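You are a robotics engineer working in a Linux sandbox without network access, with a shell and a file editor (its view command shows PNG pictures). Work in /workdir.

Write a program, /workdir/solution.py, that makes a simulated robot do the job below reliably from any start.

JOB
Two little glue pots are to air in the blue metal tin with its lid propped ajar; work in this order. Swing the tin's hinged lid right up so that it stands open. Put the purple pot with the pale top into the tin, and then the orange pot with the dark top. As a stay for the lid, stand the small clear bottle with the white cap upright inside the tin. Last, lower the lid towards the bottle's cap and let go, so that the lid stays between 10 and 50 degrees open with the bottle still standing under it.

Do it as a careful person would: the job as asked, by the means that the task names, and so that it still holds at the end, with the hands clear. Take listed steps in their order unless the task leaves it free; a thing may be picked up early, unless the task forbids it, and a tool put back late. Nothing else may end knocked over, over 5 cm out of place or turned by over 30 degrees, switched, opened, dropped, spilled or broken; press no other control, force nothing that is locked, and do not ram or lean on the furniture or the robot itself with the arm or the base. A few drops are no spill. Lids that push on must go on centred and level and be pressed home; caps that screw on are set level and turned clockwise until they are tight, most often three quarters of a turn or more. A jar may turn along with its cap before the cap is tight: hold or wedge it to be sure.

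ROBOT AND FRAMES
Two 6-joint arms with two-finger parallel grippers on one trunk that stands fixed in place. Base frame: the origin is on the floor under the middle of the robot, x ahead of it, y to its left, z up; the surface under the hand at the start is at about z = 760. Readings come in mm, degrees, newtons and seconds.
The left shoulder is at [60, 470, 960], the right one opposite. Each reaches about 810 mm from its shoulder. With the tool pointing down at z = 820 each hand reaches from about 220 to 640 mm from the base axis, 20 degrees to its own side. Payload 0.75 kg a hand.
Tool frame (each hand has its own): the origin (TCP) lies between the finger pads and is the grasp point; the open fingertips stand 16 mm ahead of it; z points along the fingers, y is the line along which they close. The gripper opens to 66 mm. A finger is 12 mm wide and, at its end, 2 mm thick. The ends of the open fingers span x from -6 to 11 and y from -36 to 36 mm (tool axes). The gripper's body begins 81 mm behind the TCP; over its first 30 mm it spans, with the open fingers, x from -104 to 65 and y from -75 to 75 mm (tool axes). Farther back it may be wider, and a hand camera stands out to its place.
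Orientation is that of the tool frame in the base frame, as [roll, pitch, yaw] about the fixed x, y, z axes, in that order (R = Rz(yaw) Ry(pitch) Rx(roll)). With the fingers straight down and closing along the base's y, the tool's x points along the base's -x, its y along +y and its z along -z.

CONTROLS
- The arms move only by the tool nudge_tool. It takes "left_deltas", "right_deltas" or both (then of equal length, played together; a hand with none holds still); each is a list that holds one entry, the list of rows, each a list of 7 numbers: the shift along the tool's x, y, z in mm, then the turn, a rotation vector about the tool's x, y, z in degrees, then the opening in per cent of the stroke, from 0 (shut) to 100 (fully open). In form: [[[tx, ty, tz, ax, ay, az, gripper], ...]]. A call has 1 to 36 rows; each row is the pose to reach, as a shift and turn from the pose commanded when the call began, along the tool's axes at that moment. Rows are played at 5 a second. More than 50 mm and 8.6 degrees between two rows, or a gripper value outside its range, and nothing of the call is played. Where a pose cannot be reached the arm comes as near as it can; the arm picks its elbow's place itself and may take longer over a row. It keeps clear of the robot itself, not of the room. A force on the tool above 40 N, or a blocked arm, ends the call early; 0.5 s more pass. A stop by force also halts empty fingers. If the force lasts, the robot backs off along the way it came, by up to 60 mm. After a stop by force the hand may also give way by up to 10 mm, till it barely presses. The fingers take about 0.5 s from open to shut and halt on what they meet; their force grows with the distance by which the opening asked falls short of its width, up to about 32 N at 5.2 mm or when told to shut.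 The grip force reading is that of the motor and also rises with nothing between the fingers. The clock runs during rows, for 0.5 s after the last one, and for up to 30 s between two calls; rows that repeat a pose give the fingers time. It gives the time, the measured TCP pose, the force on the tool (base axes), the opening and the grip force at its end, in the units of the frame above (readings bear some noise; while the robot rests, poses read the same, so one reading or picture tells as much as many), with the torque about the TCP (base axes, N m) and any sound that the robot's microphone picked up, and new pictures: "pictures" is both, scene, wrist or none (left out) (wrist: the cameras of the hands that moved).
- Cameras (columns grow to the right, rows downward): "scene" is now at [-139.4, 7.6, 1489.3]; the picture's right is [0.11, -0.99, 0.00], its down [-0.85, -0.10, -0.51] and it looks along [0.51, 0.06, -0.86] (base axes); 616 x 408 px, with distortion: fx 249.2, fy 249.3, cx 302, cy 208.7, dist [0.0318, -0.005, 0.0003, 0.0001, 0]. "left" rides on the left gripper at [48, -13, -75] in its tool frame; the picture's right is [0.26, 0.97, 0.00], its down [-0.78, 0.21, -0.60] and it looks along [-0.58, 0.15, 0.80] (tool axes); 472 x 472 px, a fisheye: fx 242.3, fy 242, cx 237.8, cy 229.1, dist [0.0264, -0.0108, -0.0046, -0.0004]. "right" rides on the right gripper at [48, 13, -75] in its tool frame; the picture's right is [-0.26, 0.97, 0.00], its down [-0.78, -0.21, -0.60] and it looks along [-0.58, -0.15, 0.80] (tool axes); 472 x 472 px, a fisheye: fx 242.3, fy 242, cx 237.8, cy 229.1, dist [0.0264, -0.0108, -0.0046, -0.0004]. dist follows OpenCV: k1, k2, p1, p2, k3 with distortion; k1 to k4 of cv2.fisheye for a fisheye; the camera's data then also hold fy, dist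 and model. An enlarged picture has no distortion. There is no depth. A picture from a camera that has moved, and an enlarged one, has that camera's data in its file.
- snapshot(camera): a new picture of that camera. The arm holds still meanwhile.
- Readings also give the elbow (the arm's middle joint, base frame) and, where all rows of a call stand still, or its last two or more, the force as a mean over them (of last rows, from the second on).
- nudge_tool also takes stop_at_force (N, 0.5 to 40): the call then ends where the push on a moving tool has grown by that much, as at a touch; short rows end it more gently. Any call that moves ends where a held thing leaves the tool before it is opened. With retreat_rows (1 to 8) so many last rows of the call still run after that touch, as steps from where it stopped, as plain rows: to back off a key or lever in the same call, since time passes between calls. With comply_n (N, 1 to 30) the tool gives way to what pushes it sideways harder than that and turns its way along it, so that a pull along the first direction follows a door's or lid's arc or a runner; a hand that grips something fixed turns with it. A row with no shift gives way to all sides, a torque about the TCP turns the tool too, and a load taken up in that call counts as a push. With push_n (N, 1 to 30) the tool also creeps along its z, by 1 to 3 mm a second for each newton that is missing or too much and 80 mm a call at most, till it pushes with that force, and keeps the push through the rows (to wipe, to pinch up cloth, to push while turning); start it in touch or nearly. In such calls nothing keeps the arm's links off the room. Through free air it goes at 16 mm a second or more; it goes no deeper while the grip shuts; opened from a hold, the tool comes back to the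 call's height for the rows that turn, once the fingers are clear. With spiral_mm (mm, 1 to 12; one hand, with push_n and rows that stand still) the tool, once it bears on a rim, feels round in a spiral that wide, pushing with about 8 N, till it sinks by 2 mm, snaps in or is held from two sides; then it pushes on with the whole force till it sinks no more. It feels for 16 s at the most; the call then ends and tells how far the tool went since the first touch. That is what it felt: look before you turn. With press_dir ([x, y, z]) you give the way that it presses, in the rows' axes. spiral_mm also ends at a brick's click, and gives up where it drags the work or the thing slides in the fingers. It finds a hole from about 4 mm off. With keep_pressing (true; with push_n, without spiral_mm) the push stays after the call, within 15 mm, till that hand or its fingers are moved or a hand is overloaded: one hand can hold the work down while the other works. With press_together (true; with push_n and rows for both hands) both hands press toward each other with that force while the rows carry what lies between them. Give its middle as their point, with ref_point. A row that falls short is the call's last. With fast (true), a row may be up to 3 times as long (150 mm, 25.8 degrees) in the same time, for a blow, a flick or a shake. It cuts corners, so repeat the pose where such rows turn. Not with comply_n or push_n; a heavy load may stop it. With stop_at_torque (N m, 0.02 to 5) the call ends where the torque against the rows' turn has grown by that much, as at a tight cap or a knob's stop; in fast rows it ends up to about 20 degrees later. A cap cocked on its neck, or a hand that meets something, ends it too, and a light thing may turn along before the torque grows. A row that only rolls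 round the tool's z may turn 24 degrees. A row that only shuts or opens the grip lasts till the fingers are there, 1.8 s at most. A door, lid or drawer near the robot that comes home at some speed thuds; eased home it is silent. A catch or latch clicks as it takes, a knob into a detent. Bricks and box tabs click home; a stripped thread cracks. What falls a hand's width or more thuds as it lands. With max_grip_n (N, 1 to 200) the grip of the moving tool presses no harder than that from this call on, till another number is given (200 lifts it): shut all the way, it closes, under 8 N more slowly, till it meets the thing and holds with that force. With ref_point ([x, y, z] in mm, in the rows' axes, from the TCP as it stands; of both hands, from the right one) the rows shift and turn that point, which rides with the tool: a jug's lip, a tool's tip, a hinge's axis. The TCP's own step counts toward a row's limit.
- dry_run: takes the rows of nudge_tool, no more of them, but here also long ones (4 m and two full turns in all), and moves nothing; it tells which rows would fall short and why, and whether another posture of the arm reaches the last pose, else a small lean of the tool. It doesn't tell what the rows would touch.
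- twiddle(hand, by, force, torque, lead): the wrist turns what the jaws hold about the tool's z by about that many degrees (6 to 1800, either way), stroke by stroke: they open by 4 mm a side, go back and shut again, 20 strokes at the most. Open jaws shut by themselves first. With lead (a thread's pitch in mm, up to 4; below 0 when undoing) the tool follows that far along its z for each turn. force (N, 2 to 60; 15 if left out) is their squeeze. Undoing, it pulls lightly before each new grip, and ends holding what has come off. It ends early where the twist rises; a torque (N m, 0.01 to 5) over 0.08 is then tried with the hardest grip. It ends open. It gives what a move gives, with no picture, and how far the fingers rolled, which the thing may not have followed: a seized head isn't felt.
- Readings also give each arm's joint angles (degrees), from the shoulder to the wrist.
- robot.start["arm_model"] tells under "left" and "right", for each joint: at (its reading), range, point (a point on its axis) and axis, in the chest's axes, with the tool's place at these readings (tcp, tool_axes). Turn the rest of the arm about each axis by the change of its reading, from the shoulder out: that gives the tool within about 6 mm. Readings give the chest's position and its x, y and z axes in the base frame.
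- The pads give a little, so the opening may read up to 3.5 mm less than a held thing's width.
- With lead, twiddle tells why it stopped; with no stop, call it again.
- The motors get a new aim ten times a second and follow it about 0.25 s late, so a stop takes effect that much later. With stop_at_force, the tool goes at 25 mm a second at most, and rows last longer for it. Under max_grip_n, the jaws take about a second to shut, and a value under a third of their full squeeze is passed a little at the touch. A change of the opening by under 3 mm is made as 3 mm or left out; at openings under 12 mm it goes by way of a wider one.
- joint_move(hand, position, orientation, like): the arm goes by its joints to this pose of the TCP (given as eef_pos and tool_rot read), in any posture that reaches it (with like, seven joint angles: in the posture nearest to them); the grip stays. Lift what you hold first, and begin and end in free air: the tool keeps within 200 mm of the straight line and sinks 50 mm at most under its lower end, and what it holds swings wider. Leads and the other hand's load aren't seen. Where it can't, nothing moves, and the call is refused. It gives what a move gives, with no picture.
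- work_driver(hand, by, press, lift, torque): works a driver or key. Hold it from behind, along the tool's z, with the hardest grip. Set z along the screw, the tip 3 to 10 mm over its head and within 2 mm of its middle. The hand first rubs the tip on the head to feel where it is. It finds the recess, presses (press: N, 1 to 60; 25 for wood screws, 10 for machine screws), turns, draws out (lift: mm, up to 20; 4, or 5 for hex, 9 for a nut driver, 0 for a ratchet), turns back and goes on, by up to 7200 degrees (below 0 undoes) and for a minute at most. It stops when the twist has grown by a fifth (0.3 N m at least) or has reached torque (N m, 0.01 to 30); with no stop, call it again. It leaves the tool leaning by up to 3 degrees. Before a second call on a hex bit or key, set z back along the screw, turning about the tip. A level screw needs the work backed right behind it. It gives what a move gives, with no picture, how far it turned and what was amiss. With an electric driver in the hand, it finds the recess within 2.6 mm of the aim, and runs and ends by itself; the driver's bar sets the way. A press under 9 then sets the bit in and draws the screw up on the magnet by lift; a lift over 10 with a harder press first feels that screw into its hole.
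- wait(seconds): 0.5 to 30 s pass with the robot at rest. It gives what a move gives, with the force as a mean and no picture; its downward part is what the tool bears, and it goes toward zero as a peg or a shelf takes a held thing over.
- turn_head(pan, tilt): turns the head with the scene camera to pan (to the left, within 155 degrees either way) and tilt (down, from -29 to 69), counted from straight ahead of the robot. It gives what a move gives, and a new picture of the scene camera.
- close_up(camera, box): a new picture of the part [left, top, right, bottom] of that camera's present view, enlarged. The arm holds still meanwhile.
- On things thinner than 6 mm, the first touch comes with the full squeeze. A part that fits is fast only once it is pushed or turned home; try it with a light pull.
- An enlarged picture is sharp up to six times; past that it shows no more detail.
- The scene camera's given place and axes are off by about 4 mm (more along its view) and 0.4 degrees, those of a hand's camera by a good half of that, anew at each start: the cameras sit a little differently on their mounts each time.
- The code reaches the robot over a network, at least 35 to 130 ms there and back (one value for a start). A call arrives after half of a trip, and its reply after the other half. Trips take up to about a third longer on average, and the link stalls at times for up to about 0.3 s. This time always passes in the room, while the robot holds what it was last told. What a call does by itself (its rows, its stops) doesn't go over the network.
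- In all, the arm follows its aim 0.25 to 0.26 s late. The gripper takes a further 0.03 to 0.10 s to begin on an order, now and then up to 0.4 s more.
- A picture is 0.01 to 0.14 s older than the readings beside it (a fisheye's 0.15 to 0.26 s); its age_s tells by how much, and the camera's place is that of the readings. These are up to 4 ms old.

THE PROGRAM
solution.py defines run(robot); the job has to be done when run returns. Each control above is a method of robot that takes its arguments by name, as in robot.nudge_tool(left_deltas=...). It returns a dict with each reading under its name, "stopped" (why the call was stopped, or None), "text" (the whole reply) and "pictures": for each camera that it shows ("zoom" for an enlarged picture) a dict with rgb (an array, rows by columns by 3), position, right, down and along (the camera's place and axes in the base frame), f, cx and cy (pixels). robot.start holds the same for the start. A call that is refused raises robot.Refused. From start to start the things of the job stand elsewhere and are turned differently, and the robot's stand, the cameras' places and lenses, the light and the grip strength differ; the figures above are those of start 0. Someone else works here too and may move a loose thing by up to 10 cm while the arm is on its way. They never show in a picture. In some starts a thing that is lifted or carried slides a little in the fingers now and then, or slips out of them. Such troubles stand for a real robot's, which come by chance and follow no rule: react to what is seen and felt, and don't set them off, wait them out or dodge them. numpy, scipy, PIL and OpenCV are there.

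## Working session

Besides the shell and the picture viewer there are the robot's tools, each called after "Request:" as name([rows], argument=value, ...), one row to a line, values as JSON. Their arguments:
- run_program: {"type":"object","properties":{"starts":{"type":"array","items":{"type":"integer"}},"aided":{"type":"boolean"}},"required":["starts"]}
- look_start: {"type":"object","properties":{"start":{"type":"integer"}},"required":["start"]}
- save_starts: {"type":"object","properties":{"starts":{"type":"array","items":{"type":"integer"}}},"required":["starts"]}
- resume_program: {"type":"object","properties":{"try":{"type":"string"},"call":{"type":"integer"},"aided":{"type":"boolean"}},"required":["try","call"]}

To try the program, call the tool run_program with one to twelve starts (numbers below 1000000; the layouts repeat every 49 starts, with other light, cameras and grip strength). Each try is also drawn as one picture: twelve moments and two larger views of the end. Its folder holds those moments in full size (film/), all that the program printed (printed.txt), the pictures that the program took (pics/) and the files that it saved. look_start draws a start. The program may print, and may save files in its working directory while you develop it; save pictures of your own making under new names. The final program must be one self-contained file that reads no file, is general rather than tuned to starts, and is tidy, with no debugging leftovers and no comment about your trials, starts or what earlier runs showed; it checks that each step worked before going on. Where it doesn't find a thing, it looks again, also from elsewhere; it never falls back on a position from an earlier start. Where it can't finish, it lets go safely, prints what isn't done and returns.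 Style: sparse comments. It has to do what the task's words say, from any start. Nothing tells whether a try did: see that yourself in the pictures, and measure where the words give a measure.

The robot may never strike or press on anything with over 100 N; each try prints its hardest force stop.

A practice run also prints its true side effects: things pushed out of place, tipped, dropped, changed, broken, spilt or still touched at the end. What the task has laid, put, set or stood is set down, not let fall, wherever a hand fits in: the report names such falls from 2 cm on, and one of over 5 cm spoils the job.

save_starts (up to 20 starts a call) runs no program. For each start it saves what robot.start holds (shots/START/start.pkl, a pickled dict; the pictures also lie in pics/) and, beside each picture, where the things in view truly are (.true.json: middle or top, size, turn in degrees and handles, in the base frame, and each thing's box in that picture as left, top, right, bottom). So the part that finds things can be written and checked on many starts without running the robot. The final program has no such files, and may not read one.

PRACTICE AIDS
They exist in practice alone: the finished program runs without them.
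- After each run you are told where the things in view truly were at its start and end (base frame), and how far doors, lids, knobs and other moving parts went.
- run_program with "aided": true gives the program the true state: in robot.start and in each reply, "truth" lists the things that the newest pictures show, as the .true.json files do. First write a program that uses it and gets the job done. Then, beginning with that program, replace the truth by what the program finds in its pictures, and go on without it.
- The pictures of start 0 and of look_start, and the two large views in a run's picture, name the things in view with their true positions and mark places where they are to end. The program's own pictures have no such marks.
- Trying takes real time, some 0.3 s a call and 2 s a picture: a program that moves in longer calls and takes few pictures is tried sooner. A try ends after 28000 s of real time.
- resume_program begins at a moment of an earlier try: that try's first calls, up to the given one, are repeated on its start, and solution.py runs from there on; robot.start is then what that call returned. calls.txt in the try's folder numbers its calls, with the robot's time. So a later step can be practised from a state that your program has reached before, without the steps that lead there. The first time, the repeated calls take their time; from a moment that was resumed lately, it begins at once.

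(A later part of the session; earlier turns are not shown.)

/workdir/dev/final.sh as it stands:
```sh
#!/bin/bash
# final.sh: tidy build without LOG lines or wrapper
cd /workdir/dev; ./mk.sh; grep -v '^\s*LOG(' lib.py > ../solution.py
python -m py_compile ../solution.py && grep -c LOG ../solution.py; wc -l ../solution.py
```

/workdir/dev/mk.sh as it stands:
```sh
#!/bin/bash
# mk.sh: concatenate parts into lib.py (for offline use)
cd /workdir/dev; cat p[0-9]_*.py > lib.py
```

Request:
run_program(starts=[412,413,414,415,416,417,418,419,420,421,422,423], aided=true)

```text
start 412: the program ran to its end; ended at 382 s after 185 calls; force stops 0; side effects: none; picture: runs/031_start412/film.png
truly, at the start (base frame, mm): cash tin lid middle [429.0, -17.0, 832.0], turned to -0.0 degrees (shut 0.0, open 105.0); uv glue pot middle [458.0, -316.0, 769.0], turned 35.0 degrees; cash tin middle [430.0, -18.0, 795.0], turned -116.0 degrees; frame glue pot middle [475.0, -204.0, 769.0], turned -108.0 degrees; alcohol bottle middle [390.0, 171.0, 808.0], turned 145.0 degrees; lid middle [390.0, 171.0, 852.0], turned 145.0 degrees
truly, at the end (base frame, mm): cash tin lid middle [431.0, -19.0, 857.0], turned to 16.5 degrees (shut 0.0, open 105.0); uv glue pot middle [422.0, -37.0, 773.0], turned 17.0 degrees; cash tin middle [429.0, -18.0, 795.0], turned -116.0 degrees; frame glue pot middle [383.0, -68.0, 773.0], turned -138.0 degrees; alcohol bottle middle [407.0, 17.0, 812.0], turned -178.0 degrees; nylon spudger middle [330.0, 700.0, 762.0], turned 90.0 degrees; uv curing lamp plug middle [565.0, 570.0, 802.0], turned 90.0 degrees; wireless charging pad plug middle [565.0, 420.0, 802.0], turned 90.0 degrees; opening pick middle [402.0, 700.0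, 760.0], turned 90.0 degrees; opening pick middle [402.0, 760.0, 760.0], turned 90.0 degrees; steel screw dish middle [550.0, -350.0, 767.0], turned 90.0 degrees
truly, parts that move: cash tin lid turns from 0 (shut) to 105 (open) degrees: -0 at the start, -0 to 105 on the way, 16.5 at the end; parts box lid turns from 0 (shut) to 150 (open) degrees: -0 at the start, -0 to -0 on the way, -0 at the end; blower bulb slides from 0 (shut) to 14 (open) mm: -0 at the start, -0 to -0 on the way, -0 at the end; purple tweezers leg turns from 0 (shut) to 1 (open) degrees: -0 at the start, -0 to -0 on the way, -0 at the end; black swivel cap turns from 0 (shut) to 360 (open) degrees: -2.8 at the start, -2.8 to -2.8 on the way, -2.8 at the end
Trying to put the bottle into the tin: the left hand has lost its hold.
Done: the lid rests on the bottle, 17 degrees open.

start 413: the program ran to its end; ended at 296 s after 139 calls; force stops 0; side effects: none; picture: runs/031_start413/film.png
truly, at the start (base frame, mm): cash tin lid middle [453.0, -88.0, 832.0], turned to -0.0 degrees (shut 0.0, open 105.0); uv glue pot middle [356.0, -408.0, 769.0], turned 11.0 degrees; cash tin middle [454.0, -88.0, 795.0], turned -85.0 degrees; frame glue pot middle [456.0, -298.0, 769.0], turned -147.0 degrees; alcohol bottle middle [403.0, 147.0, 808.0], turned 19.0 degrees; uv curing lamp plug middle [565.0, 520.0, 802.0], turned 90.0 degrees; wireless charging pad plug middle [565.0, 370.0, 802.0], turned 90.0 degrees; opening pick middle [402.0, 650.0, 760.0], turned 90.0 degrees; nylon spudger middle [330.0, 650.0, 762.0], turned 90.0 degrees; uv curing lamp cord middle [637.0, 484.0, 778.0]; lid middle [403.0, 147.0, 852.0], turned 18.0 degrees; ultrasonic bath plug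 middle [565.0, 710.0, 802.0], turned 90.0 degrees; opening pick middle [402.0, 710.0, 760.0], turned 90.0 degrees; screen heating plate plug middle [565.0, 220.0, 802.0], turned 90.0 degrees; wireless charging pad cord middle [638.0, 334.0, 778.0]; steel screw dish middle [550.0, -400.0, 767.0], turned 90.0 degrees
truly, at the end (base frame, mm): cash tin lid middle [456.0, -88.0, 857.0], turned to 16.8 degrees (shut 0.0, open 105.0); uv glue pot middle [440.0, -113.0, 773.0], turned 27.0 degrees; cash tin middle [453.0, -89.0, 795.0], turned -85.0 degrees; frame glue pot middle [455.0, -68.0, 773.0], turned -132.0 degrees; alcohol bottle middle [414.0, -25.0, 812.0], turned 15.0 degrees; nylon spudger middle [330.0, 650.0, 762.0], turned 90.0 degrees; opening pick middle [402.0, 650.0, 760.0], turned 90.0 degrees; uv curing lamp plug middle [565.0, 520.0, 802.0], turned 90.0 degrees; opening pick middle [402.0, 710.0, 760.0], turned 90.0 degrees; wireless charging pad plug middle [565.0, 370.0, 802.0], turned 90.0 degrees; steel screw dish middle [550.0, -400.0, 767.0], turned 90.0 degrees; ultrasonic bath plug middle [565.0, 710.0, 802.0], turned 90.0 degrees
truly, parts that move: cash tin lid turns from 0 (shut) to 105 (open) degrees: -0 at the start, -0 to 105 on the way, 16.8 at the end; parts box lid turns from 0 (shut) to 150 (open) degrees: -0 at the start, -0 to -0 on the way, -0 at the end; blower bulb slides from 0 (shut) to 14 (open) mm: -0 at the start, -0 to -0 on the way, -0 at the end
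Done: the lid rests on the bottle, 17 degrees open.

start 414: the program ran to its end; ended at 325 s after 150 calls; force stops 0; side effects: none; picture: runs/031_start414/film.png
truly, at the start (base frame, mm): cash tin lid middle [416.0, -86.0, 832.0], turned to -0.0 degrees (shut 0.0, open 105.0); uv glue pot middle [308.0, -345.0, 769.0], turned 17.0 degrees; cash tin middle [415.0, -86.0, 795.0], turned 84.0 degrees; frame glue pot middle [362.0, -251.0, 769.0], turned 143.0 degrees; alcohol bottle middle [393.0, 134.0, 808.0], turned -73.0 degrees; lid middle [393.0, 134.0, 852.0], turned -73.0 degrees; screen heating plate plug middle [565.0, 220.0, 802.0], turned 90.0 degrees
truly, at the end (base frame, mm): cash tin lid middle [408.0, -86.0, 867.0], turned to 23.5 degrees (shut 0.0, open 105.0); uv glue pot middle [432.0, -89.0, 773.0], turned 3.0 degrees; cash tin middle [414.0, -87.0, 795.0], turned 85.0 degrees; frame glue pot middle [411.0, -133.0, 773.0], turned 123.0 degrees; alcohol bottle middle [420.0, -22.0, 812.0], turned -88.0 degrees; nylon spudger middle [330.0, 650.0, 762.0], turned 90.0 degrees; opening pick middle [402.0, 650.0, 760.0], turned 90.0 degrees; uv curing lamp plug middle [565.0, 520.0, 802.0], turned 90.0 degrees; opening pick middle [402.0, 710.0, 760.0], turned 90.0 degrees; wireless charging pad plug middle [565.0, 370.0, 802.0], turned 90.0 degrees; steel screw dish middle [550.0, -400.0, 767.0], turned 90.0 degrees; ultrasonic bath plug middle [565.0, 710.0, 802.0], turned 90.0 degrees
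truly, parts that move: cash tin lid turns from 0 (shut) to 105 (open) degrees: -0 at the start, -0 to 105 on the way, 23.5 at the end; parts box lid turns from 0 (shut) to 150 (open) degrees: -0 at the start, -0 to -0 on the way, -0 at the end; blower bulb slides from 0 (shut) to 14 (open) mm: -0 at the start, -0 to -0 on the way, -0 at the end; purple tweezers leg turns from 0 (shut) to 1 (open) degrees: -0 at the start, -0 to -0 on the way, -0 at the end; black swivel cap turns from 0 (shut) to 360 (open) degrees: -2.8 at the start, -2.8 to -2.8 on the way, -2.8 at the end
Trying to put the orange pot into the tin: the orange pot is not where it should be.
Done: the lid rests on the bottle, 22 degrees open.

start 415: the program ran to its end; ended at 378 s after 171 calls; force stops 0; side effects: none; picture: runs/031_start415/film.png
truly, at the start (base frame, mm): cash tin lid middle [423.0, -25.0, 832.0], turned to -0.0 degrees (shut 0.0, open 105.0); uv glue pot middle [344.0, -313.0, 769.0], turned 164.0 degrees; cash tin middle [423.0, -24.0, 795.0], turned -10.0 degrees; frame glue pot middle [481.0, -301.0, 769.0], turned -72.0 degrees; alcohol bottle middle [384.0, 130.0, 808.0], turned 168.0 degrees; uv curing lamp plug middle [565.0, 520.0, 802.0], turned 90.0 degrees; wireless charging pad plug middle [565.0, 370.0, 802.0], turned 90.0 degrees; opening pick middle [402.0, 650.0, 760.0], turned 90.0 degrees; nylon spudger middle [330.0, 650.0, 762.0], turned 90.0 degrees; uv curing lamp cord middle [637.0, 484.0, 778.0]; lid middle [384.0, 130.0, 852.0], turned 168.0 degrees; ultrasonic bath plug middle [565.0, 710.0, 802.0], turned 90.0 degrees; opening pick middle [402.0, 710.0, 760.0], turned 90.0 degrees; screen heating plate plug middle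 [565.0, 220.0, 802.0], turned 90.0 degrees; wireless charging pad cord middle [638.0, 334.0, 778.0]
truly, at the end (base frame, mm): cash tin lid middle [423.0, -21.0, 862.0], turned to 20.1 degrees (shut 0.0, open 105.0); uv glue pot middle [427.0, -21.0, 773.0], turned 164.0 degrees; cash tin middle [422.0, -25.0, 795.0], turned -10.0 degrees; frame glue pot middle [484.0, -55.0, 773.0], turned -57.0 degrees; alcohol bottle middle [353.0, -27.0, 812.0], turned -172.0 degrees; nylon spudger middle [330.0, 650.0, 762.0], turned 90.0 degrees; opening pick middle [402.0, 650.0, 760.0], turned 90.0 degrees; uv curing lamp plug middle [565.0, 520.0, 802.0], turned 90.0 degrees; wireless charging pad plug middle [565.0, 370.0, 802.0], turned 90.0 degrees; opening pick middle [402.0, 710.0, 760.0], turned 90.0 degrees; steel screw dish middle [550.0, -400.0, 767.0], turned 90.0 degrees; ultrasonic bath plug middle [565.0, 710.0, 802.0], turned 90.0 degrees
truly, parts that move: cash tin lid turns from 0 (shut) to 105 (open) degrees: -0 at the start, -0 to 105 on the way, 20.1 at the end; parts box lid turns from 0 (shut) to 150 (open) degrees: -0 at the start, -0 to -0 on the way, -0 at the end; curing lamp lid turns from 0 (shut) to 105 (open) degrees: -0 at the start, -0 to -0 on the way, -0 at the end; black swivel cap turns from 0 (shut) to 360 (open) degrees: -2.8 at the start, -2.8 to -2.8 on the way, -2.8 at the end; blower bulb slides from 0 (shut) to 14 (open) mm: -0 at the start, -0 to -0 on the way, -0 at the end; purple tweezers leg turns from 0 (shut) to 1 (open) degrees: -0 at the start, -0 to -0 on the way, -0 at the end
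Done: the lid rests on the bottle, 20 degrees open.

start 416: the program ran to its end; ended at 315 s after 147 calls; force stops 0; side effects: none; picture: runs/031_start416/film.png
truly, at the start (base frame, mm): cash tin lid middle [444.0, -57.0, 832.0], turned to -0.0 degrees (shut 0.0, open 105.0); uv glue pot middle [458.0, -341.0, 769.0], turned 23.0 degrees; cash tin middle [445.0, -56.0, 795.0], turned -25.0 degrees; frame glue pot middle [464.0, -251.0, 769.0], turned 54.0 degrees; alcohol bottle middle [426.0, 127.0, 808.0], turned 128.0 degrees; lid middle [426.0, 127.0, 852.0], turned 128.0 degrees; screen heating plate plug middle [565.0, 220.0, 802.0], turned 90.0 degrees
truly, at the end (base frame, mm): cash tin lid middle [445.0, -56.0, 858.0], turned to 17.0 degrees (shut 0.0, open 105.0); uv glue pot middle [465.0, -66.0, 773.0], turned -7.0 degrees; cash tin middle [444.0, -59.0, 795.0], turned -26.0 degrees; frame glue pot middle [417.0, -65.0, 773.0], turned 39.0 degrees; alcohol bottle middle [367.0, -57.0, 812.0], turned 147.0 degrees; nylon spudger middle [330.0, 650.0, 762.0], turned 90.0 degrees; opening pick middle [402.0, 650.0, 760.0], turned 90.0 degrees; uv curing lamp plug middle [565.0, 520.0, 802.0], turned 90.0 degrees; opening pick middle [402.0, 710.0, 760.0], turned 90.0 degrees; wireless charging pad plug middle [565.0, 370.0, 802.0], turned 90.0 degrees; steel screw dish middle [550.0, -400.0, 767.0], turned 90.0 degrees; ultrasonic bath plug middle [565.0, 710.0, 802.0], turned 90.0 degrees
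truly, parts that move: cash tin lid turns from 0 (shut) to 105 (open) degrees: -0 at the start, -0 to 105 on the way, 17 at the end; parts box lid turns from 0 (shut) to 150 (open) degrees: -0 at the start, -0 to -0 on the way, -0 at the end; blower bulb slides from 0 (shut) to 14 (open) mm: -0 at the start, -0 to -0 on the way, -0 at the end; black swivel cap turns from 0 (shut) to 360 (open) degrees: -2.8 at the start, -2.8 to -2.8 on the way, -2.8 at the end; purple tweezers leg turns from 0 (shut) to 1 (open) degrees: -0 at the start, -0 to -0 on the way, -0 at the end
Done: the lid rests on the bottle, 17 degrees open.

start 417: the program ran to its end; ended at 338 s after 143 calls; force stops 0; side effects: none; picture: runs/031_start417/film.png
truly, at the start (base frame, mm): cash tin lid middle [433.0, -176.0, 832.0], turned to -0.0 degrees (shut 0.0, open 105.0); uv glue pot middle [258.0, -432.0, 769.0], turned 82.0 degrees; cash tin middle [433.0, -177.0, 795.0], turned 170.0 degrees; frame glue pot middle [481.0, -386.0, 769.0], turned -6.0 degrees; alcohol bottle middle [416.0, 94.0, 808.0], turned -35.0 degrees; nylon spudger middle [330.0, 600.0, 762.0], turned 90.0 degrees; opening pick middle [402.0, 600.0, 760.0], turned 90.0 degrees; uv curing lamp plug middle [565.0, 470.0, 802.0], turned 90.0 degrees
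truly, at the end (base frame, mm): cash tin lid middle [431.0, -181.0, 857.0], turned to 16.5 degrees (shut 0.0, open 105.0); cash tin middle [432.0, -178.0, 795.0], turned 169.0 degrees; frame glue pot middle [390.0, -170.0, 773.0], turned 24.0 degrees; alcohol bottle middle [503.0, -156.0, 812.0], turned -64.0 degrees; nylon spudger middle [330.0, 600.0, 762.0], turned 90.0 degrees; opening pick middle [402.0, 600.0, 760.0], turned 90.0 degrees; opening pick middle [402.0, 660.0, 760.0], turned 90.0 degrees; uv curing lamp plug middle [565.0, 470.0, 802.0], turned 90.0 degrees; steel screw dish middle [550.0, -450.0, 767.0], turned 90.0 degrees; ultrasonic bath plug middle [565.0, 660.0, 802.0], turned 90.0 degrees; wireless charging pad plug middle [565.0, 320.0, 802.0], turned 90.0 degrees
truly, parts that move: cash tin lid turns from 0 (shut) to 105 (open) degrees: -0 at the start, -0 to 105 on the way, 16.5 at the end; parts box lid turns from 0 (shut) to 150 (open) degrees: -0 at the start, -0 to -0 on the way, -0 at the end; blower bulb slides from 0 (shut) to 14 (open) mm: -0 at the start, -0 to -0 on the way, -0 at the end; purple tweezers leg turns from 0 (shut) to 1 (open) degrees: -0 at the start, -0 to -0 on the way, -0 at the end; black swivel cap turns from 0 (shut) to 360 (open) degrees: -2.8 at the start, -2.8 to -2.8 on the way, -2.8 at the end; steel tweezers leg turns from 0 (shut) to 1 (open) degrees: -0 at the start, -0 to -0 on the way, -0 at the end
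Done: the lid rests on the bottle, 16 degrees open.

start 418: the program ran to its end; ended at 351 s after 161 calls; force stops 0; side effects: none; picture: runs/031_start418/film.png
truly, at the start (base frame, mm): cash tin lid middle [462.0, -14.0, 832.0], turned to -0.0 degrees (shut 0.0, open 105.0); uv glue pot middle [325.0, -300.0, 769.0], turned -100.0 degrees; cash tin middle [463.0, -15.0, 795.0], turned -143.0 degrees; frame glue pot middle [303.0, -208.0, 769.0], turned -2.0 degrees; alcohol bottle middle [406.0, 169.0, 808.0], turned -159.0 degrees; lid middle [406.0, 169.0, 852.0], turned -159.0 degrees; screen heating plate plug middle [565.0, 270.0, 802.0], turned 90.0 degrees
truly, at the end (base frame, mm): cash tin lid middle [444.0, 5.0, 857.0], turned to 16.7 degrees (shut 0.0, open 105.0); uv glue pot middle [396.0, -5.0, 773.0], turned -70.0 degrees; cash tin middle [443.0, 7.0, 795.0], turned -143.0 degrees; alcohol bottle middle [422.0, 33.0, 812.0], turned -159.0 degrees; uv curing lamp plug middle [565.0, 570.0, 802.0], turned 90.0 degrees; wireless charging pad plug middle [565.0, 420.0, 802.0], turned 90.0 degrees; nylon spudger middle [330.0, 700.0, 762.0], turned 90.0 degrees; opening pick middle [402.0, 700.0, 760.0], turned 90.0 degrees; opening pick middle [402.0, 760.0, 760.0], turned 90.0 degrees; steel screw dish middle [550.0, -350.0, 767.0], turned 90.0 degrees; screen heating plate plug middle [565.0, 270.0, 802.0], turned 90.0 degrees
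truly, parts that move: cash tin lid turns from 0 (shut) to 105 (open) degrees: -0 at the start, -0 to 105 on the way, 16.7 at the end; parts box lid turns from 0 (shut) to 150 (open) degrees: -0 at the start, -0 to -0 on the way, -0 at the end; blower bulb slides from 0 (shut) to 14 (open) mm: -0 at the start, -0 to -0 on the way, -0 at the end; black swivel cap turns from 0 (shut) to 360 (open) degrees: -2.8 at the start, -2.8 to -2.8 on the way, -2.8 at the end; purple tweezers leg turns from 0 (shut) to 1 (open) degrees: -0 at the start, -0 to -0 on the way, -0 at the end; green swivel cap turns from 0 (shut) to 360 (open) degrees: -2.9 at the start, -2.9 to -2.9 on the way, -2.9 at the end
Done: the lid rests on the bottle, 16 degrees open.

start 419: the program ran to its end; ended at 342 s after 150 calls; force stops 0; side effects: none; picture: runs/031_start419/film.png
truly, at the start (base frame, mm): cash tin lid middle [457.0, -95.0, 832.0], turned to -0.0 degrees (shut 0.0, open 105.0); uv glue pot middle [323.0, -239.0, 769.0], turned 63.0 degrees; cash tin middle [457.0, -96.0, 795.0], turned 170.0 degrees; frame glue pot middle [386.0, -354.0, 769.0], turned 135.0 degrees; alcohol bottle middle [419.0, 131.0, 808.0], turned 32.0 degrees; lid middle [419.0, 131.0, 852.0], turned 31.0 degrees; screen heating plate plug middle [565.0, 220.0, 802.0], turned 90.0 degrees
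truly, at the end (base frame, mm): cash tin lid middle [458.0, -98.0, 857.0], turned to 16.8 degrees (shut 0.0, open 105.0); uv glue pot middle [411.0, -106.0, 773.0], turned 152.0 degrees; cash tin middle [458.0, -95.0, 795.0], turned 170.0 degrees; frame glue pot middle [461.0, -76.0, 773.0], turned 135.0 degrees; alcohol bottle middle [398.0, -52.0, 812.0], turned 15.0 degrees; nylon spudger middle [330.0, 650.0, 762.0], turned 90.0 degrees; opening pick middle [402.0, 650.0, 760.0], turned 90.0 degrees; uv curing lamp plug middle [565.0, 520.0, 802.0], turned 90.0 degrees; opening pick middle [402.0, 710.0, 760.0], turned 90.0 degrees; wireless charging pad plug middle [565.0, 370.0, 802.0], turned 90.0 degrees; steel screw dish middle [550.0, -400.0, 767.0], turned 90.0 degrees; ultrasonic bath plug middle [565.0, 710.0, 802.0], turned 90.0 degrees
truly, parts that move: cash tin lid turns from 0 (shut) to 105 (open) degrees: -0 at the start, -0 to 105 on the way, 16.8 at the end; parts box lid turns from 0 (shut) to 150 (open) degrees: -0 at the start, -0 to -0 on the way, -0 at the end; blower bulb slides from 0 (shut) to 14 (open) mm: -0 at the start, -0 to -0 on the way, -0 at the end; purple tweezers leg turns from 0 (shut) to 1 (open) degrees: -0 at the start, -0 to -0 on the way, -0 at the end; steel tweezers leg turns from 0 (shut) to 1 (open) degrees: -0 at the start, -0 to -0 on the way, -0 at the end
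Done: the lid rests on the bottle, 17 degrees open.

start 420: the program ran to its end; ended at 317 s after 144 calls; force stops 0; side effects: none; picture: runs/031_start420/film.png
truly, at the start (base frame, mm): cash tin lid middle [447.0, -158.0, 832.0], turned to -0.0 degrees (shut 0.0, open 105.0); uv glue pot middle [289.0, -258.0, 769.0], turned -100.0 degrees; cash tin middle [446.0, -158.0, 795.0], turned 109.0 degrees; frame glue pot middle [416.0, -332.0, 769.0], turned 0.0 degrees; alcohol bottle middle [412.0, 86.0, 808.0], turned 9.0 degrees; uv curing lamp plug middle [565.0, 470.0, 802.0], turned 90.0 degrees; opening pick middle [402.0, 600.0, 760.0], turned 90.0 degrees; wireless charging pad plug middle [565.0, 320.0, 802.0], turned 90.0 degrees; nylon spudger middle [330.0, 600.0, 762.0], turned 90.0 degrees; ultrasonic bath plug middle [565.0, 660.0, 802.0], turned 90.0 degrees; opening pick middle [402.0, 660.0, 760.0], turned 90.0 degrees; uv curing lamp cord middle [637.0, 434.0, 778.0]; ultrasonic bath cord middle [649.0, 621.0, 777.0]
truly, at the end (base frame, mm): cash tin lid middle [437.0, -162.0, 876.0], turned to 29.9 degrees (shut 0.0, open 105.0); uv glue pot middle [419.0, -143.0, 773.0], turned -40.0 degrees; cash tin middle [447.0, -158.0, 795.0], turned 109.0 degrees; frame glue pot middle [461.0, -201.0, 773.0], turned 30.0 degrees; alcohol bottle middle [401.0, -84.0, 812.0], turned -6.0 degrees; nylon spudger middle [330.0, 600.0, 762.0], turned 90.0 degrees; opening pick middle [402.0, 600.0, 760.0], turned 90.0 degrees; opening pick middle [402.0, 660.0, 760.0], turned 90.0 degrees; uv curing lamp plug middle [565.0, 470.0, 802.0], turned 90.0 degrees; steel screw dish middle [550.0, -450.0, 767.0], turned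 90.0 degrees; ultrasonic bath plug middle [565.0, 660.0, 802.0], turned 90.0 degrees; wireless charging pad plug middle [565.0, 320.0, 802.0], turned 90.0 degrees
truly, parts that move: cash tin lid turns from 0 (shut) to 105 (open) degrees: -0 at the start, -0 to 105 on the way, 29.9 at the end; parts box lid turns from 0 (shut) to 150 (open) degrees: -0 at the start, -0 to -0 on the way, -0 at the end; blower bulb slides from 0 (shut) to 14 (open) mm: -0 at the start, -0 to -0 on the way, -0 at the end; purple tweezers leg turns from 0 (shut) to 1 (open) degrees: -0 at the start, -0 to -0 on the way, -0 at the end; steel tweezers leg turns from 0 (shut) to 1 (open) degrees: -0 at the start, -0 to -0 on the way, -0 at the end; green swivel cap turns from 0 (shut) to 360 (open) degrees: -2.9 at the start, -2.9 to -2.9 on the way, -2.9 at the end; black swivel cap turns from 0 (shut) to 360 (open) degrees: -2.8 at the start, -2.8 to -2.8 on the way, -2.8 at the end
Done: the lid rests on the bottle, 30 degrees open.

start 421: the program ran to its end; ended at 334 s after 150 calls; force stops 0; side effects: none; picture: runs/031_start421/film.png
truly, at the start (base frame, mm): cash tin lid middle [444.0, -146.0, 832.0], turned to -0.0 degrees (shut 0.0, open 105.0); uv glue pot middle [263.0, -395.0, 769.0], turned -2.0 degrees; cash tin middle [445.0, -147.0, 795.0], turned -146.0 degrees; frame glue pot middle [478.0, -344.0, 769.0], turned 101.0 degrees; alcohol bottle middle [398.0, 46.0, 808.0], turned 180.0 degrees; uv curing lamp plug middle [565.0, 420.0, 802.0], turned 90.0 degrees; opening pick middle [402.0, 550.0, 760.0], turned 90.0 degrees; nylon spudger middle [330.0, 550.0, 762.0], turned 90.0 degrees; ultrasonic bath plug middle [565.0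, 610.0, 802.0], turned 90.0 degrees; opening pick middle [402.0, 610.0, 760.0], turned 90.0 degrees; wireless charging pad plug middle [565.0, 270.0, 802.0], turned 90.0 degrees; steel screw dish middle [550.0, -500.0, 767.0], turned 90.0 degrees; uv curing lamp cord middle [637.0, 384.0, 778.0]; ultrasonic bath cord middle [649.0, 571.0, 777.0]
truly, at the end (base frame, mm): cash tin lid middle [448.0, -151.0, 861.0], turned to 19.5 degrees (shut 0.0, open 105.0); uv glue pot middle [446.0, -146.0, 773.0], turned 14.0 degrees; cash tin middle [446.0, -148.0, 795.0], turned -147.0 degrees; frame glue pot middle [399.0, -158.0, 773.0], turned 131.0 degrees; alcohol bottle middle [493.0, -96.0, 812.0], turned 179.0 degrees; nylon spudger middle [330.0, 550.0, 762.0], turned 90.0 degrees; opening pick middle [402.0, 550.0, 760.0], turned 90.0 degrees; opening pick middle [402.0, 610.0, 760.0], turned 90.0 degrees; uv curing lamp plug middle [565.0, 420.0, 802.0], turned 90.0 degrees; ultrasonic bath plug middle [565.0, 610.0, 802.0], turned 90.0 degrees; steel screw dish middle [550.0, -500.0, 767.0], turned 90.0 degrees; glue spreader middle [430.0, 760.0, 763.0], turned 90.0 degrees
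truly, parts that move: cash tin lid turns from 0 (shut) to 105 (open) degrees: -0 at the start, -0 to 105 on the way, 19.5 at the end; parts box lid turns from 0 (shut) to 150 (open) degrees: -0 at the start, -0 to -0 on the way, -0 at the end; purple tweezers leg turns from 0 (shut) to 1 (open) degrees: -0 at the start, -0 to -0 on the way, -0 at the end; blower bulb slides from 0 (shut) to 14 (open) mm: -0 at the start, -0 to -0 on the way, -0 at the end; blue swivel cap turns from 0 (shut) to 360 (open) degrees: -1.7 at the start, -1.7 to -1.7 on the way, -1.7 at the end; black swivel cap turns from 0 (shut) to 360 (open) degrees: -2.8 at the start, -2.8 to -2.8 on the way, -2.8 at the end; steel tweezers leg turns from 0 (shut) to 1 (open) degrees: -0 at the start, -0 to -0 on the way, -0 at the end
Trying to put the purple pot into the tin: the purple pot is not where it should be.
Done: the lid rests on the bottle, 19 degrees open.

start 422: the program ran to its end; ended at 406 s after 173 calls; force stops 0; side effects: none; picture: runs/031_start422/film.png
truly, at the start (base frame, mm): cash tin lid middle [439.0, -113.0, 832.0], turned to -0.0 degrees (shut 0.0, open 105.0); uv glue pot middle [245.0, -301.0, 769.0], turned 167.0 degrees; cash tin middle [438.0, -112.0, 795.0], turned 36.0 degrees; frame glue pot middle [325.0, -329.0, 769.0], turned -163.0 degrees; alcohol bottle middle [388.0, 119.0, 808.0], turned -18.0 degrees; uv curing lamp plug middle [565.0, 520.0, 802.0], turned 90.0 degrees; wireless charging pad plug middle [565.0, 370.0, 802.0], turned 90.0 degrees; opening pick middle [402.0, 650.0, 760.0], turned 90.0 degrees; nylon spudger middle [330.0, 650.0, 762.0], turned 90.0 degrees; uv curing lamp cord middle [637.0, 484.0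, 778.0]; ultrasonic bath plug middle [565.0, 710.0, 802.0], turned 90.0 degrees; opening pick middle [402.0, 710.0, 760.0], turned 90.0 degrees; screen heating plate plug middle [565.0, 220.0, 802.0], turned 90.0 degrees; wireless charging pad cord middle [638.0, 334.0, 778.0]; lid middle [388.0, 119.0, 852.0], turned -18.0 degrees; steel screw dish middle [550.0, -400.0, 767.0], turned 90.0 degrees
truly, at the end (base frame, mm): cash tin lid middle [431.0, -101.0, 877.0], turned to 30.5 degrees (shut 0.0, open 105.0); uv glue pot middle [436.0, -106.0, 773.0], turned 127.0 degrees; cash tin middle [438.0, -110.0, 795.0], turned 36.0 degrees; frame glue pot middle [412.0, -152.0, 773.0], turned -118.0 degrees; alcohol bottle middle [478.0, -57.0, 812.0], turned 30.0 degrees; nylon spudger middle [330.0, 650.0, 762.0], turned 90.0 degrees; opening pick middle [402.0, 650.0, 760.0], turned 90.0 degrees; uv curing lamp plug middle [565.0, 520.0, 802.0], turned 90.0 degrees; wireless charging pad plug middle [565.0, 370.0, 802.0], turned 90.0 degrees; opening pick middle [402.0, 710.0, 760.0], turned 90.0 degrees; steel screw dish middle [550.0, -400.0, 767.0], turned 90.0 degrees; ultrasonic bath plug middle [565.0, 710.0, 802.0], turned 90.0 degrees
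truly, parts that move: cash tin lid turns from 0 (shut) to 105 (open) degrees: -0 at the start, -0 to 105 on the way, 30.5 at the end; parts box lid turns from 0 (shut) to 150 (open) degrees: -0 at the start, -0 to -0 on the way, -0 at the end; blower bulb slides from 0 (shut) to 14 (open) mm: -0 at the start, -0 to -0 on the way, -0 at the end; purple tweezers leg turns from 0 (shut) to 1 (open) degrees: -0 at the start, -0 to -0 on the way, -0 at the end; black swivel cap turns from 0 (shut) to 360 (open) degrees: -2.8 at the start, -2.8 to -2.8 on the way, -2.8 at the end; parts box latch turns from 0 (shut) to 80 (open) degrees: -0 at the start, -0 to -0 on the way, -0 at the end
Trying to put the purple pot into the tin: the purple pot is not where it should be.
Trying to put the bottle into the tin: the right hand has lost its hold.
Done: the lid rests on the bottle, 31 degrees open.

start 423: the program ran to its end; ended at 331 s after 151 calls; force stops 0; side effects: none; picture: runs/031_start423/film.png
truly, at the start (base frame, mm): cash tin lid middle [418.0, -65.0, 832.0], turned to -0.0 degrees (shut 0.0, open 105.0); uv glue pot middle [423.0, -332.0, 769.0], turned -95.0 degrees; cash tin middle [417.0, -64.0, 795.0], turned 66.0 degrees; frame glue pot middle [339.0, -327.0, 769.0], turned 59.0 degrees; alcohol bottle middle [400.0, 130.0, 808.0], turned 90.0 degrees; uv curing lamp plug middle [565.0, 520.0, 802.0], turned 90.0 degrees; wireless charging pad plug middle [565.0, 370.0, 802.0], turned 90.0 degrees; opening pick middle [402.0, 650.0, 760.0], turned 90.0 degrees; nylon spudger middle [330.0, 650.0, 762.0], turned 90.0 degrees; uv curing lamp cord middle [637.0, 484.0, 778.0]; ultrasonic bath plug middle [565.0, 710.0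, 802.0], turned 90.0 degrees; lid middle [400.0, 130.0, 852.0], turned 90.0 degrees; screen heating plate plug middle [565.0, 220.0, 802.0], turned 90.0 degrees; opening pick middle [402.0, 710.0, 760.0], turned 90.0 degrees; wireless charging pad cord middle [638.0, 334.0, 778.0]
truly, at the end (base frame, mm): cash tin lid middle [410.0, -63.0, 867.0], turned to 23.3 degrees (shut 0.0, open 105.0); uv glue pot middle [416.0, -65.0, 773.0], turned -111.0 degrees; cash tin middle [416.0, -65.0, 795.0], turned 65.0 degrees; frame glue pot middle [412.0, -112.0, 773.0], turned 75.0 degrees; alcohol bottle middle [444.0, -4.0, 812.0], turned 91.0 degrees; nylon spudger middle [330.0, 650.0, 762.0], turned 90.0 degrees; opening pick middle [402.0, 650.0, 760.0], turned 90.0 degrees; uv curing lamp plug middle [565.0, 520.0, 802.0], turned 90.0 degrees; opening pick middle [402.0, 710.0, 760.0], turned 90.0 degrees; wireless charging pad plug middle [565.0, 370.0, 802.0], turned 90.0 degrees; steel screw dish middle [550.0, -400.0, 767.0], turned 90.0 degrees; ultrasonic bath plug middle [565.0, 710.0, 802.0], turned 90.0 degrees
truly, parts that move: cash tin lid turns from 0 (shut) to 105 (open) degrees: -0 at the start, -0 to 105 on the way, 23.3 at the end; parts box lid turns from 0 (shut) to 150 (open) degrees: -0 at the start, -0 to -0 on the way, -0 at the end; purple tweezers leg turns from 0 (shut) to 1 (open) degrees: -0 at the start, -0 to -0 on the way, -0 at the end; blower bulb slides from 0 (shut) to 14 (open) mm: -0 at the start, -0 to -0 on the way, -0 at the end; black swivel cap turns from 0 (shut) to 360 (open) degrees: -2.8 at the start, -2.8 to -2.8 on the way, -2.8 at the end
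Done: the lid rests on the bottle, 23 degrees open.
```

```bash
cd /workdir/runs; for s in 414 421 422; do echo "== $s"; n=$(grep -n -m1 ">> Trying" 031_start$s/log.txt | cut -d: -f1); sed -n "$((n-12)),$((n+10))p" 031_start$s/log.txt | cut -c1-170; done
```

```text
== 414
74   T uv glue pot [431.0, -90.0, 773.0]  0
74 sink [ 0.   0.3 -0.1] 5.21
74 at floor [ 0.   0.3 -0.1] 32.70
78 spot purple pot 0.98 [431.9 -89.8 764. ] False
82 scene tin Tin(413.6,-86.7,84.1,105.0) 1.00
83 spot orange pot 0.99 [ 363.3 -250.1  760. ] False
84 spot bottle 1.00 [395.1 134.9 760. ] False
84 NEXT put the orange pot into the tin
84 carry orange pot right 6.00 [ 363.3 -246.8  780.5   90.     0.     0. ] [ 411.4 -129.1  784.5   45.     0.     0. ] 4 895.38
85   T frame glue pot [311.0, -261.0, 769.0]  0
86 fallen orange pot 0.80 [ 311.8 -260.9  760. ] 0.00 1.05
86 fit orange pot 0.64 [ 311.8 -260.9  760. ] 0.00 1.05
86 >> Trying to put the orange pot into the tin: the orange pot is not where it should be.
89 scene tin Tin(413.6,-86.7,84.1,105.0) 0.99
91 spot orange pot 0.98 [ 309.7 -258.6  764. ] False
92 spot bottle 1.00 [395.1 134.8 760. ] False
92 NEXT put the orange pot into the tin
92 carry orange pot right 4.82 [ 313.8 -257.1  780.5   60.     0.     0. ] [ 411.3 -129.1  784.5   45.     0.     0. ] 7 894.47
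94 spot orange pot 0.99 [ 312.5 -260.2  760. ] False
96 spot orange pot 0.92 [ 312.8 -260.5  760. ] False
97 at thing [-0.2  0.6  1. ]
98   T frame glue pot [312.0, -261.0, 769.0]  0
98 width 32.10
== 421
55   T cash tin [446.0, -147.0, 795.0] -147.00 0
55 lid 104.00 [ 1.6 -2.9  1.8] 49.90
56   T cash tin lid 105.00
60 scene tin Tin(444.3,-144.9,-146.0,105.0) 0.88
61 spot purple pot 0.98 [ 262.8 -393.3  760. ] False
62 spot bottle 1.00 [395.2  48.2 760. ] False
62 NEXT put the purple pot into the tin
62 carry purple pot right 3.31 [ 265.2 -391.   780.5   45.     0.     0. ] [ 444.3 -141.6  784.5   90.     0.     0. ] 4 886.65
63   T uv glue pot [298.0, -346.0, 769.0]  0
64   T uv glue pot [298.0, -345.0, 769.0]  0
64 fallen purple pot 0.00 None 0.00 0.00
64 fit purple pot -0.16 None 0.00 0.00
64 >> Trying to put the purple pot into the tin: the purple pot is not where it should be.
67 scene tin Tin(444.2,-145.0,-146.0,105.0) 0.88
68 spot purple pot 0.94 [ 297.1 -344.2  760. ] False
69 spot bottle 1.00 [395.2  48.2 760. ] False
69 NEXT put the purple pot into the tin
69 carry purple pot right 2.87 [ 297.9 -341.   780.5   75.     0.     0. ] [ 444.2 -141.7  784.5   90.     0.     0. ] 4 889.22
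71 spot purple pot 0.97 [ 297.  -344.2  760. ] False
73 spot purple pot 0.98 [ 296.9 -344.   760. ] False
74 at thing [-0.1 -0.2 -0.3]
75 width 32.10
76   T uv glue pot [297.0, -347.0, 825.0]  0
== 422
53 lid 104.00 [-0.4  0.6 -1.5] 50.00
54   T cash tin lid 105.00
59 scene tin Tin(434.9,-105.8,36.7,105.0) 0.98
60 spot purple pot 0.86 [ 245.3 -298.5  760. ] False
61 spot orange pot 0.99 [ 325.3 -325.6  760. ] False
62 spot bottle 0.99 [383.9 122.6 760. ] False
62 NEXT put the purple pot into the tin
62 carry purple pot right 3.71 [ 248.2 -300.2  780.5  -30.     0.     0. ] [ 448.  -122.5  784.5  -45.     0.     0. ] 4 895.98
63   T uv glue pot [287.0, -259.0, 769.0]  0
64   T uv glue pot [288.0, -259.0, 769.0]  0
64 fallen purple pot 0.00 None 0.00 0.00
64 fit purple pot -0.16 None 0.00 0.00
64 >> Trying to put the purple pot into the tin: the purple pot is not where it should be.
65   T uv glue pot [307.0, -240.0, 769.0]  0
67 scene tin Tin(434.9,-105.8,36.7,105.0) 0.97
68 spot purple pot 0.45 [ 325.9 -325.8  760. ] True
69 spot purple pot 0.96 [ 304.1 -235.4  764. ] False
70 spot orange pot 0.99 [ 325.3 -325.6  760. ] False
71 spot bottle 0.99 [383.9 122.6 760. ] False
71 NEXT put the purple pot into the tin
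71 carry purple pot right 3.52 [ 309.5 -235.   780.5   30.     0.     0. ] [ 438.1 -106.6  784.5  -15.     0.     0. ] 5 903.39
73 spot purple pot 0.96 [ 306.7 -236.9  760. ] False
75 spot purple pot 0.93 [ 307. -237.  760.] False
```

```bash
cd /workdir/runs; for s in 412 422; do echo "== $s"; n=$(grep -n -m1 "lost its hold" 031_start$s/log.txt | cut -d: -f1); sed -n "$((n-10)),$((n+16))p" 031_start$s/log.txt | cut -c1-200; done
```

```text
== 412
129 spot bottle 1.00 [385.  169.2 760. ] False
129 NEXT put the bottle into the tin
129 carry bottle left 0.73 [386.9 167.4 821.5 -45.   10.    0. ] [404.2  15.4 825.5 -30.   10.    0. ] 6 948.26
131 fit bottle 0.89 [385.4 168.8 760. ] 0.00 0.20
133 fit bottle 0.97 [385.6 169.1 760. ] 0.00 0.40
134 at thing [-0.2  0.1 -0.8]
136   T alcohol bottle [390.0, 172.0, 808.0]  0
136 width 32.10
137   # nudge_tool ['stopped in row 6 (left hand): the held thing left the tool; the commanded pose is now the measured one']
137   T alcohol bottle [391.0, 172.0, 811.0]  0
137 >> Trying to put the bottle into the tin: the left hand has lost its hold.
138   T alcohol bottle [391.0, 172.0, 808.0]  0
143 scene tin Tin(424.2,-19.4,-116.4,105.0) 0.94
144 spot bottle 0.77 [556.2 433.9 760. ] False
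144 spot bottle 0.65 [455.6 188.9 760. ] False
144 spot bottle 0.63 [524.2 188.2 760. ] False
145 spot bottle 1.00 [383.  169.6 764. ] False
145 NEXT put the bottle into the tin
145 carry bottle left 0.97 [386.9 168.2 821.5 -75.   10.    0. ] [403.8  14.9 825.5 -45.   10.    0. ] 4 951.90
147 fit bottle 0.92 [386.7 169.9 760. ] 0.00 0.03
149 fit bottle 0.98 [386.8 170.2 760. ] 0.00 2.79
150 at thing [-0.7  0.2 -0.2]
151   T alcohol bottle [392.0, 172.0, 808.0]  0
151 width 32.30
152   T alcohol bottle [392.0, 174.0, 884.0]  0
153   T alcohol bottle [407.0, 20.0, 924.0]  0
154 wrist tin Tin(424.7,-20.8,-116.4,105.0) -0.91 all=0.88
== 422
111 scene tin Tin(434.9,-105.8,36.7,105.0) 0.97
112 spot bottle 0.99 [383.9 122.6 760. ] False
112 NEXT put the bottle into the tin
112 carry bottle right 8.42 [383.7 122.5 822.2  30.   42.    0. ] [478.2 -51.2 826.2  75.   42.    0. ] 15 965.65
115 fit bottle 0.91 [384.7 123.2 760. ] 0.00 -2.05
117 fit bottle 0.98 [384.4 123.2 760. ] 0.00 0.73
119 at thing [-1.   0.1 -0.8]
121 width 31.70
122   # nudge_tool ['stopped in row 7 (right hand): the held thing left the tool; the commanded pose is now the measured one']
122   T alcohol bottle [374.0, 109.0, 809.0]  1
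122 >> Trying to put the bottle into the tin: the right hand has lost its hold.
123   T alcohol bottle [374.0, 108.0, 808.0]  0
129 scene tin Tin(434.9,-105.8,36.7,105.0) 0.98
130 spot bottle 0.99 [370.2 111.6 760. ] False
130 NEXT put the bottle into the tin
130 carry bottle right 8.39 [370.  111.4 822.2  30.   42.    0. ] [478.2 -51.2 826.2  75.   42.    0. ] 10 963.23
133 fit bottle 0.90 [371.4 111.9 760. ] 0.00 -1.76
135 fit bottle 0.99 [370.4 111.7 760. ] 0.00 -0.75
136 at thing [-0.6 -0.7  0.2]
138 width 31.70
139   T alcohol bottle [332.0, 84.0, 867.0]  1
140   T alcohol bottle [239.0, -133.0, 949.0]  1
141   T alcohol bottle [481.0, -58.0, 923.0]  1
142 wrist tin Tin(432.0,-104.1,36.6,105.0) 0.23 all=0.92
143   T alcohol bottle [478.0, -56.0, 841.0]  1
144   T alcohol bottle [477.0, -56.0, 836.0]  1
144 sink [ 0.4 -0.2 -1.1] 4.34
```

```bash
cd /workdir/dev && ./final.sh && cmp ../solution.py final_030.py && echo same
```

```text
0
1881 ../solution.py
same
```

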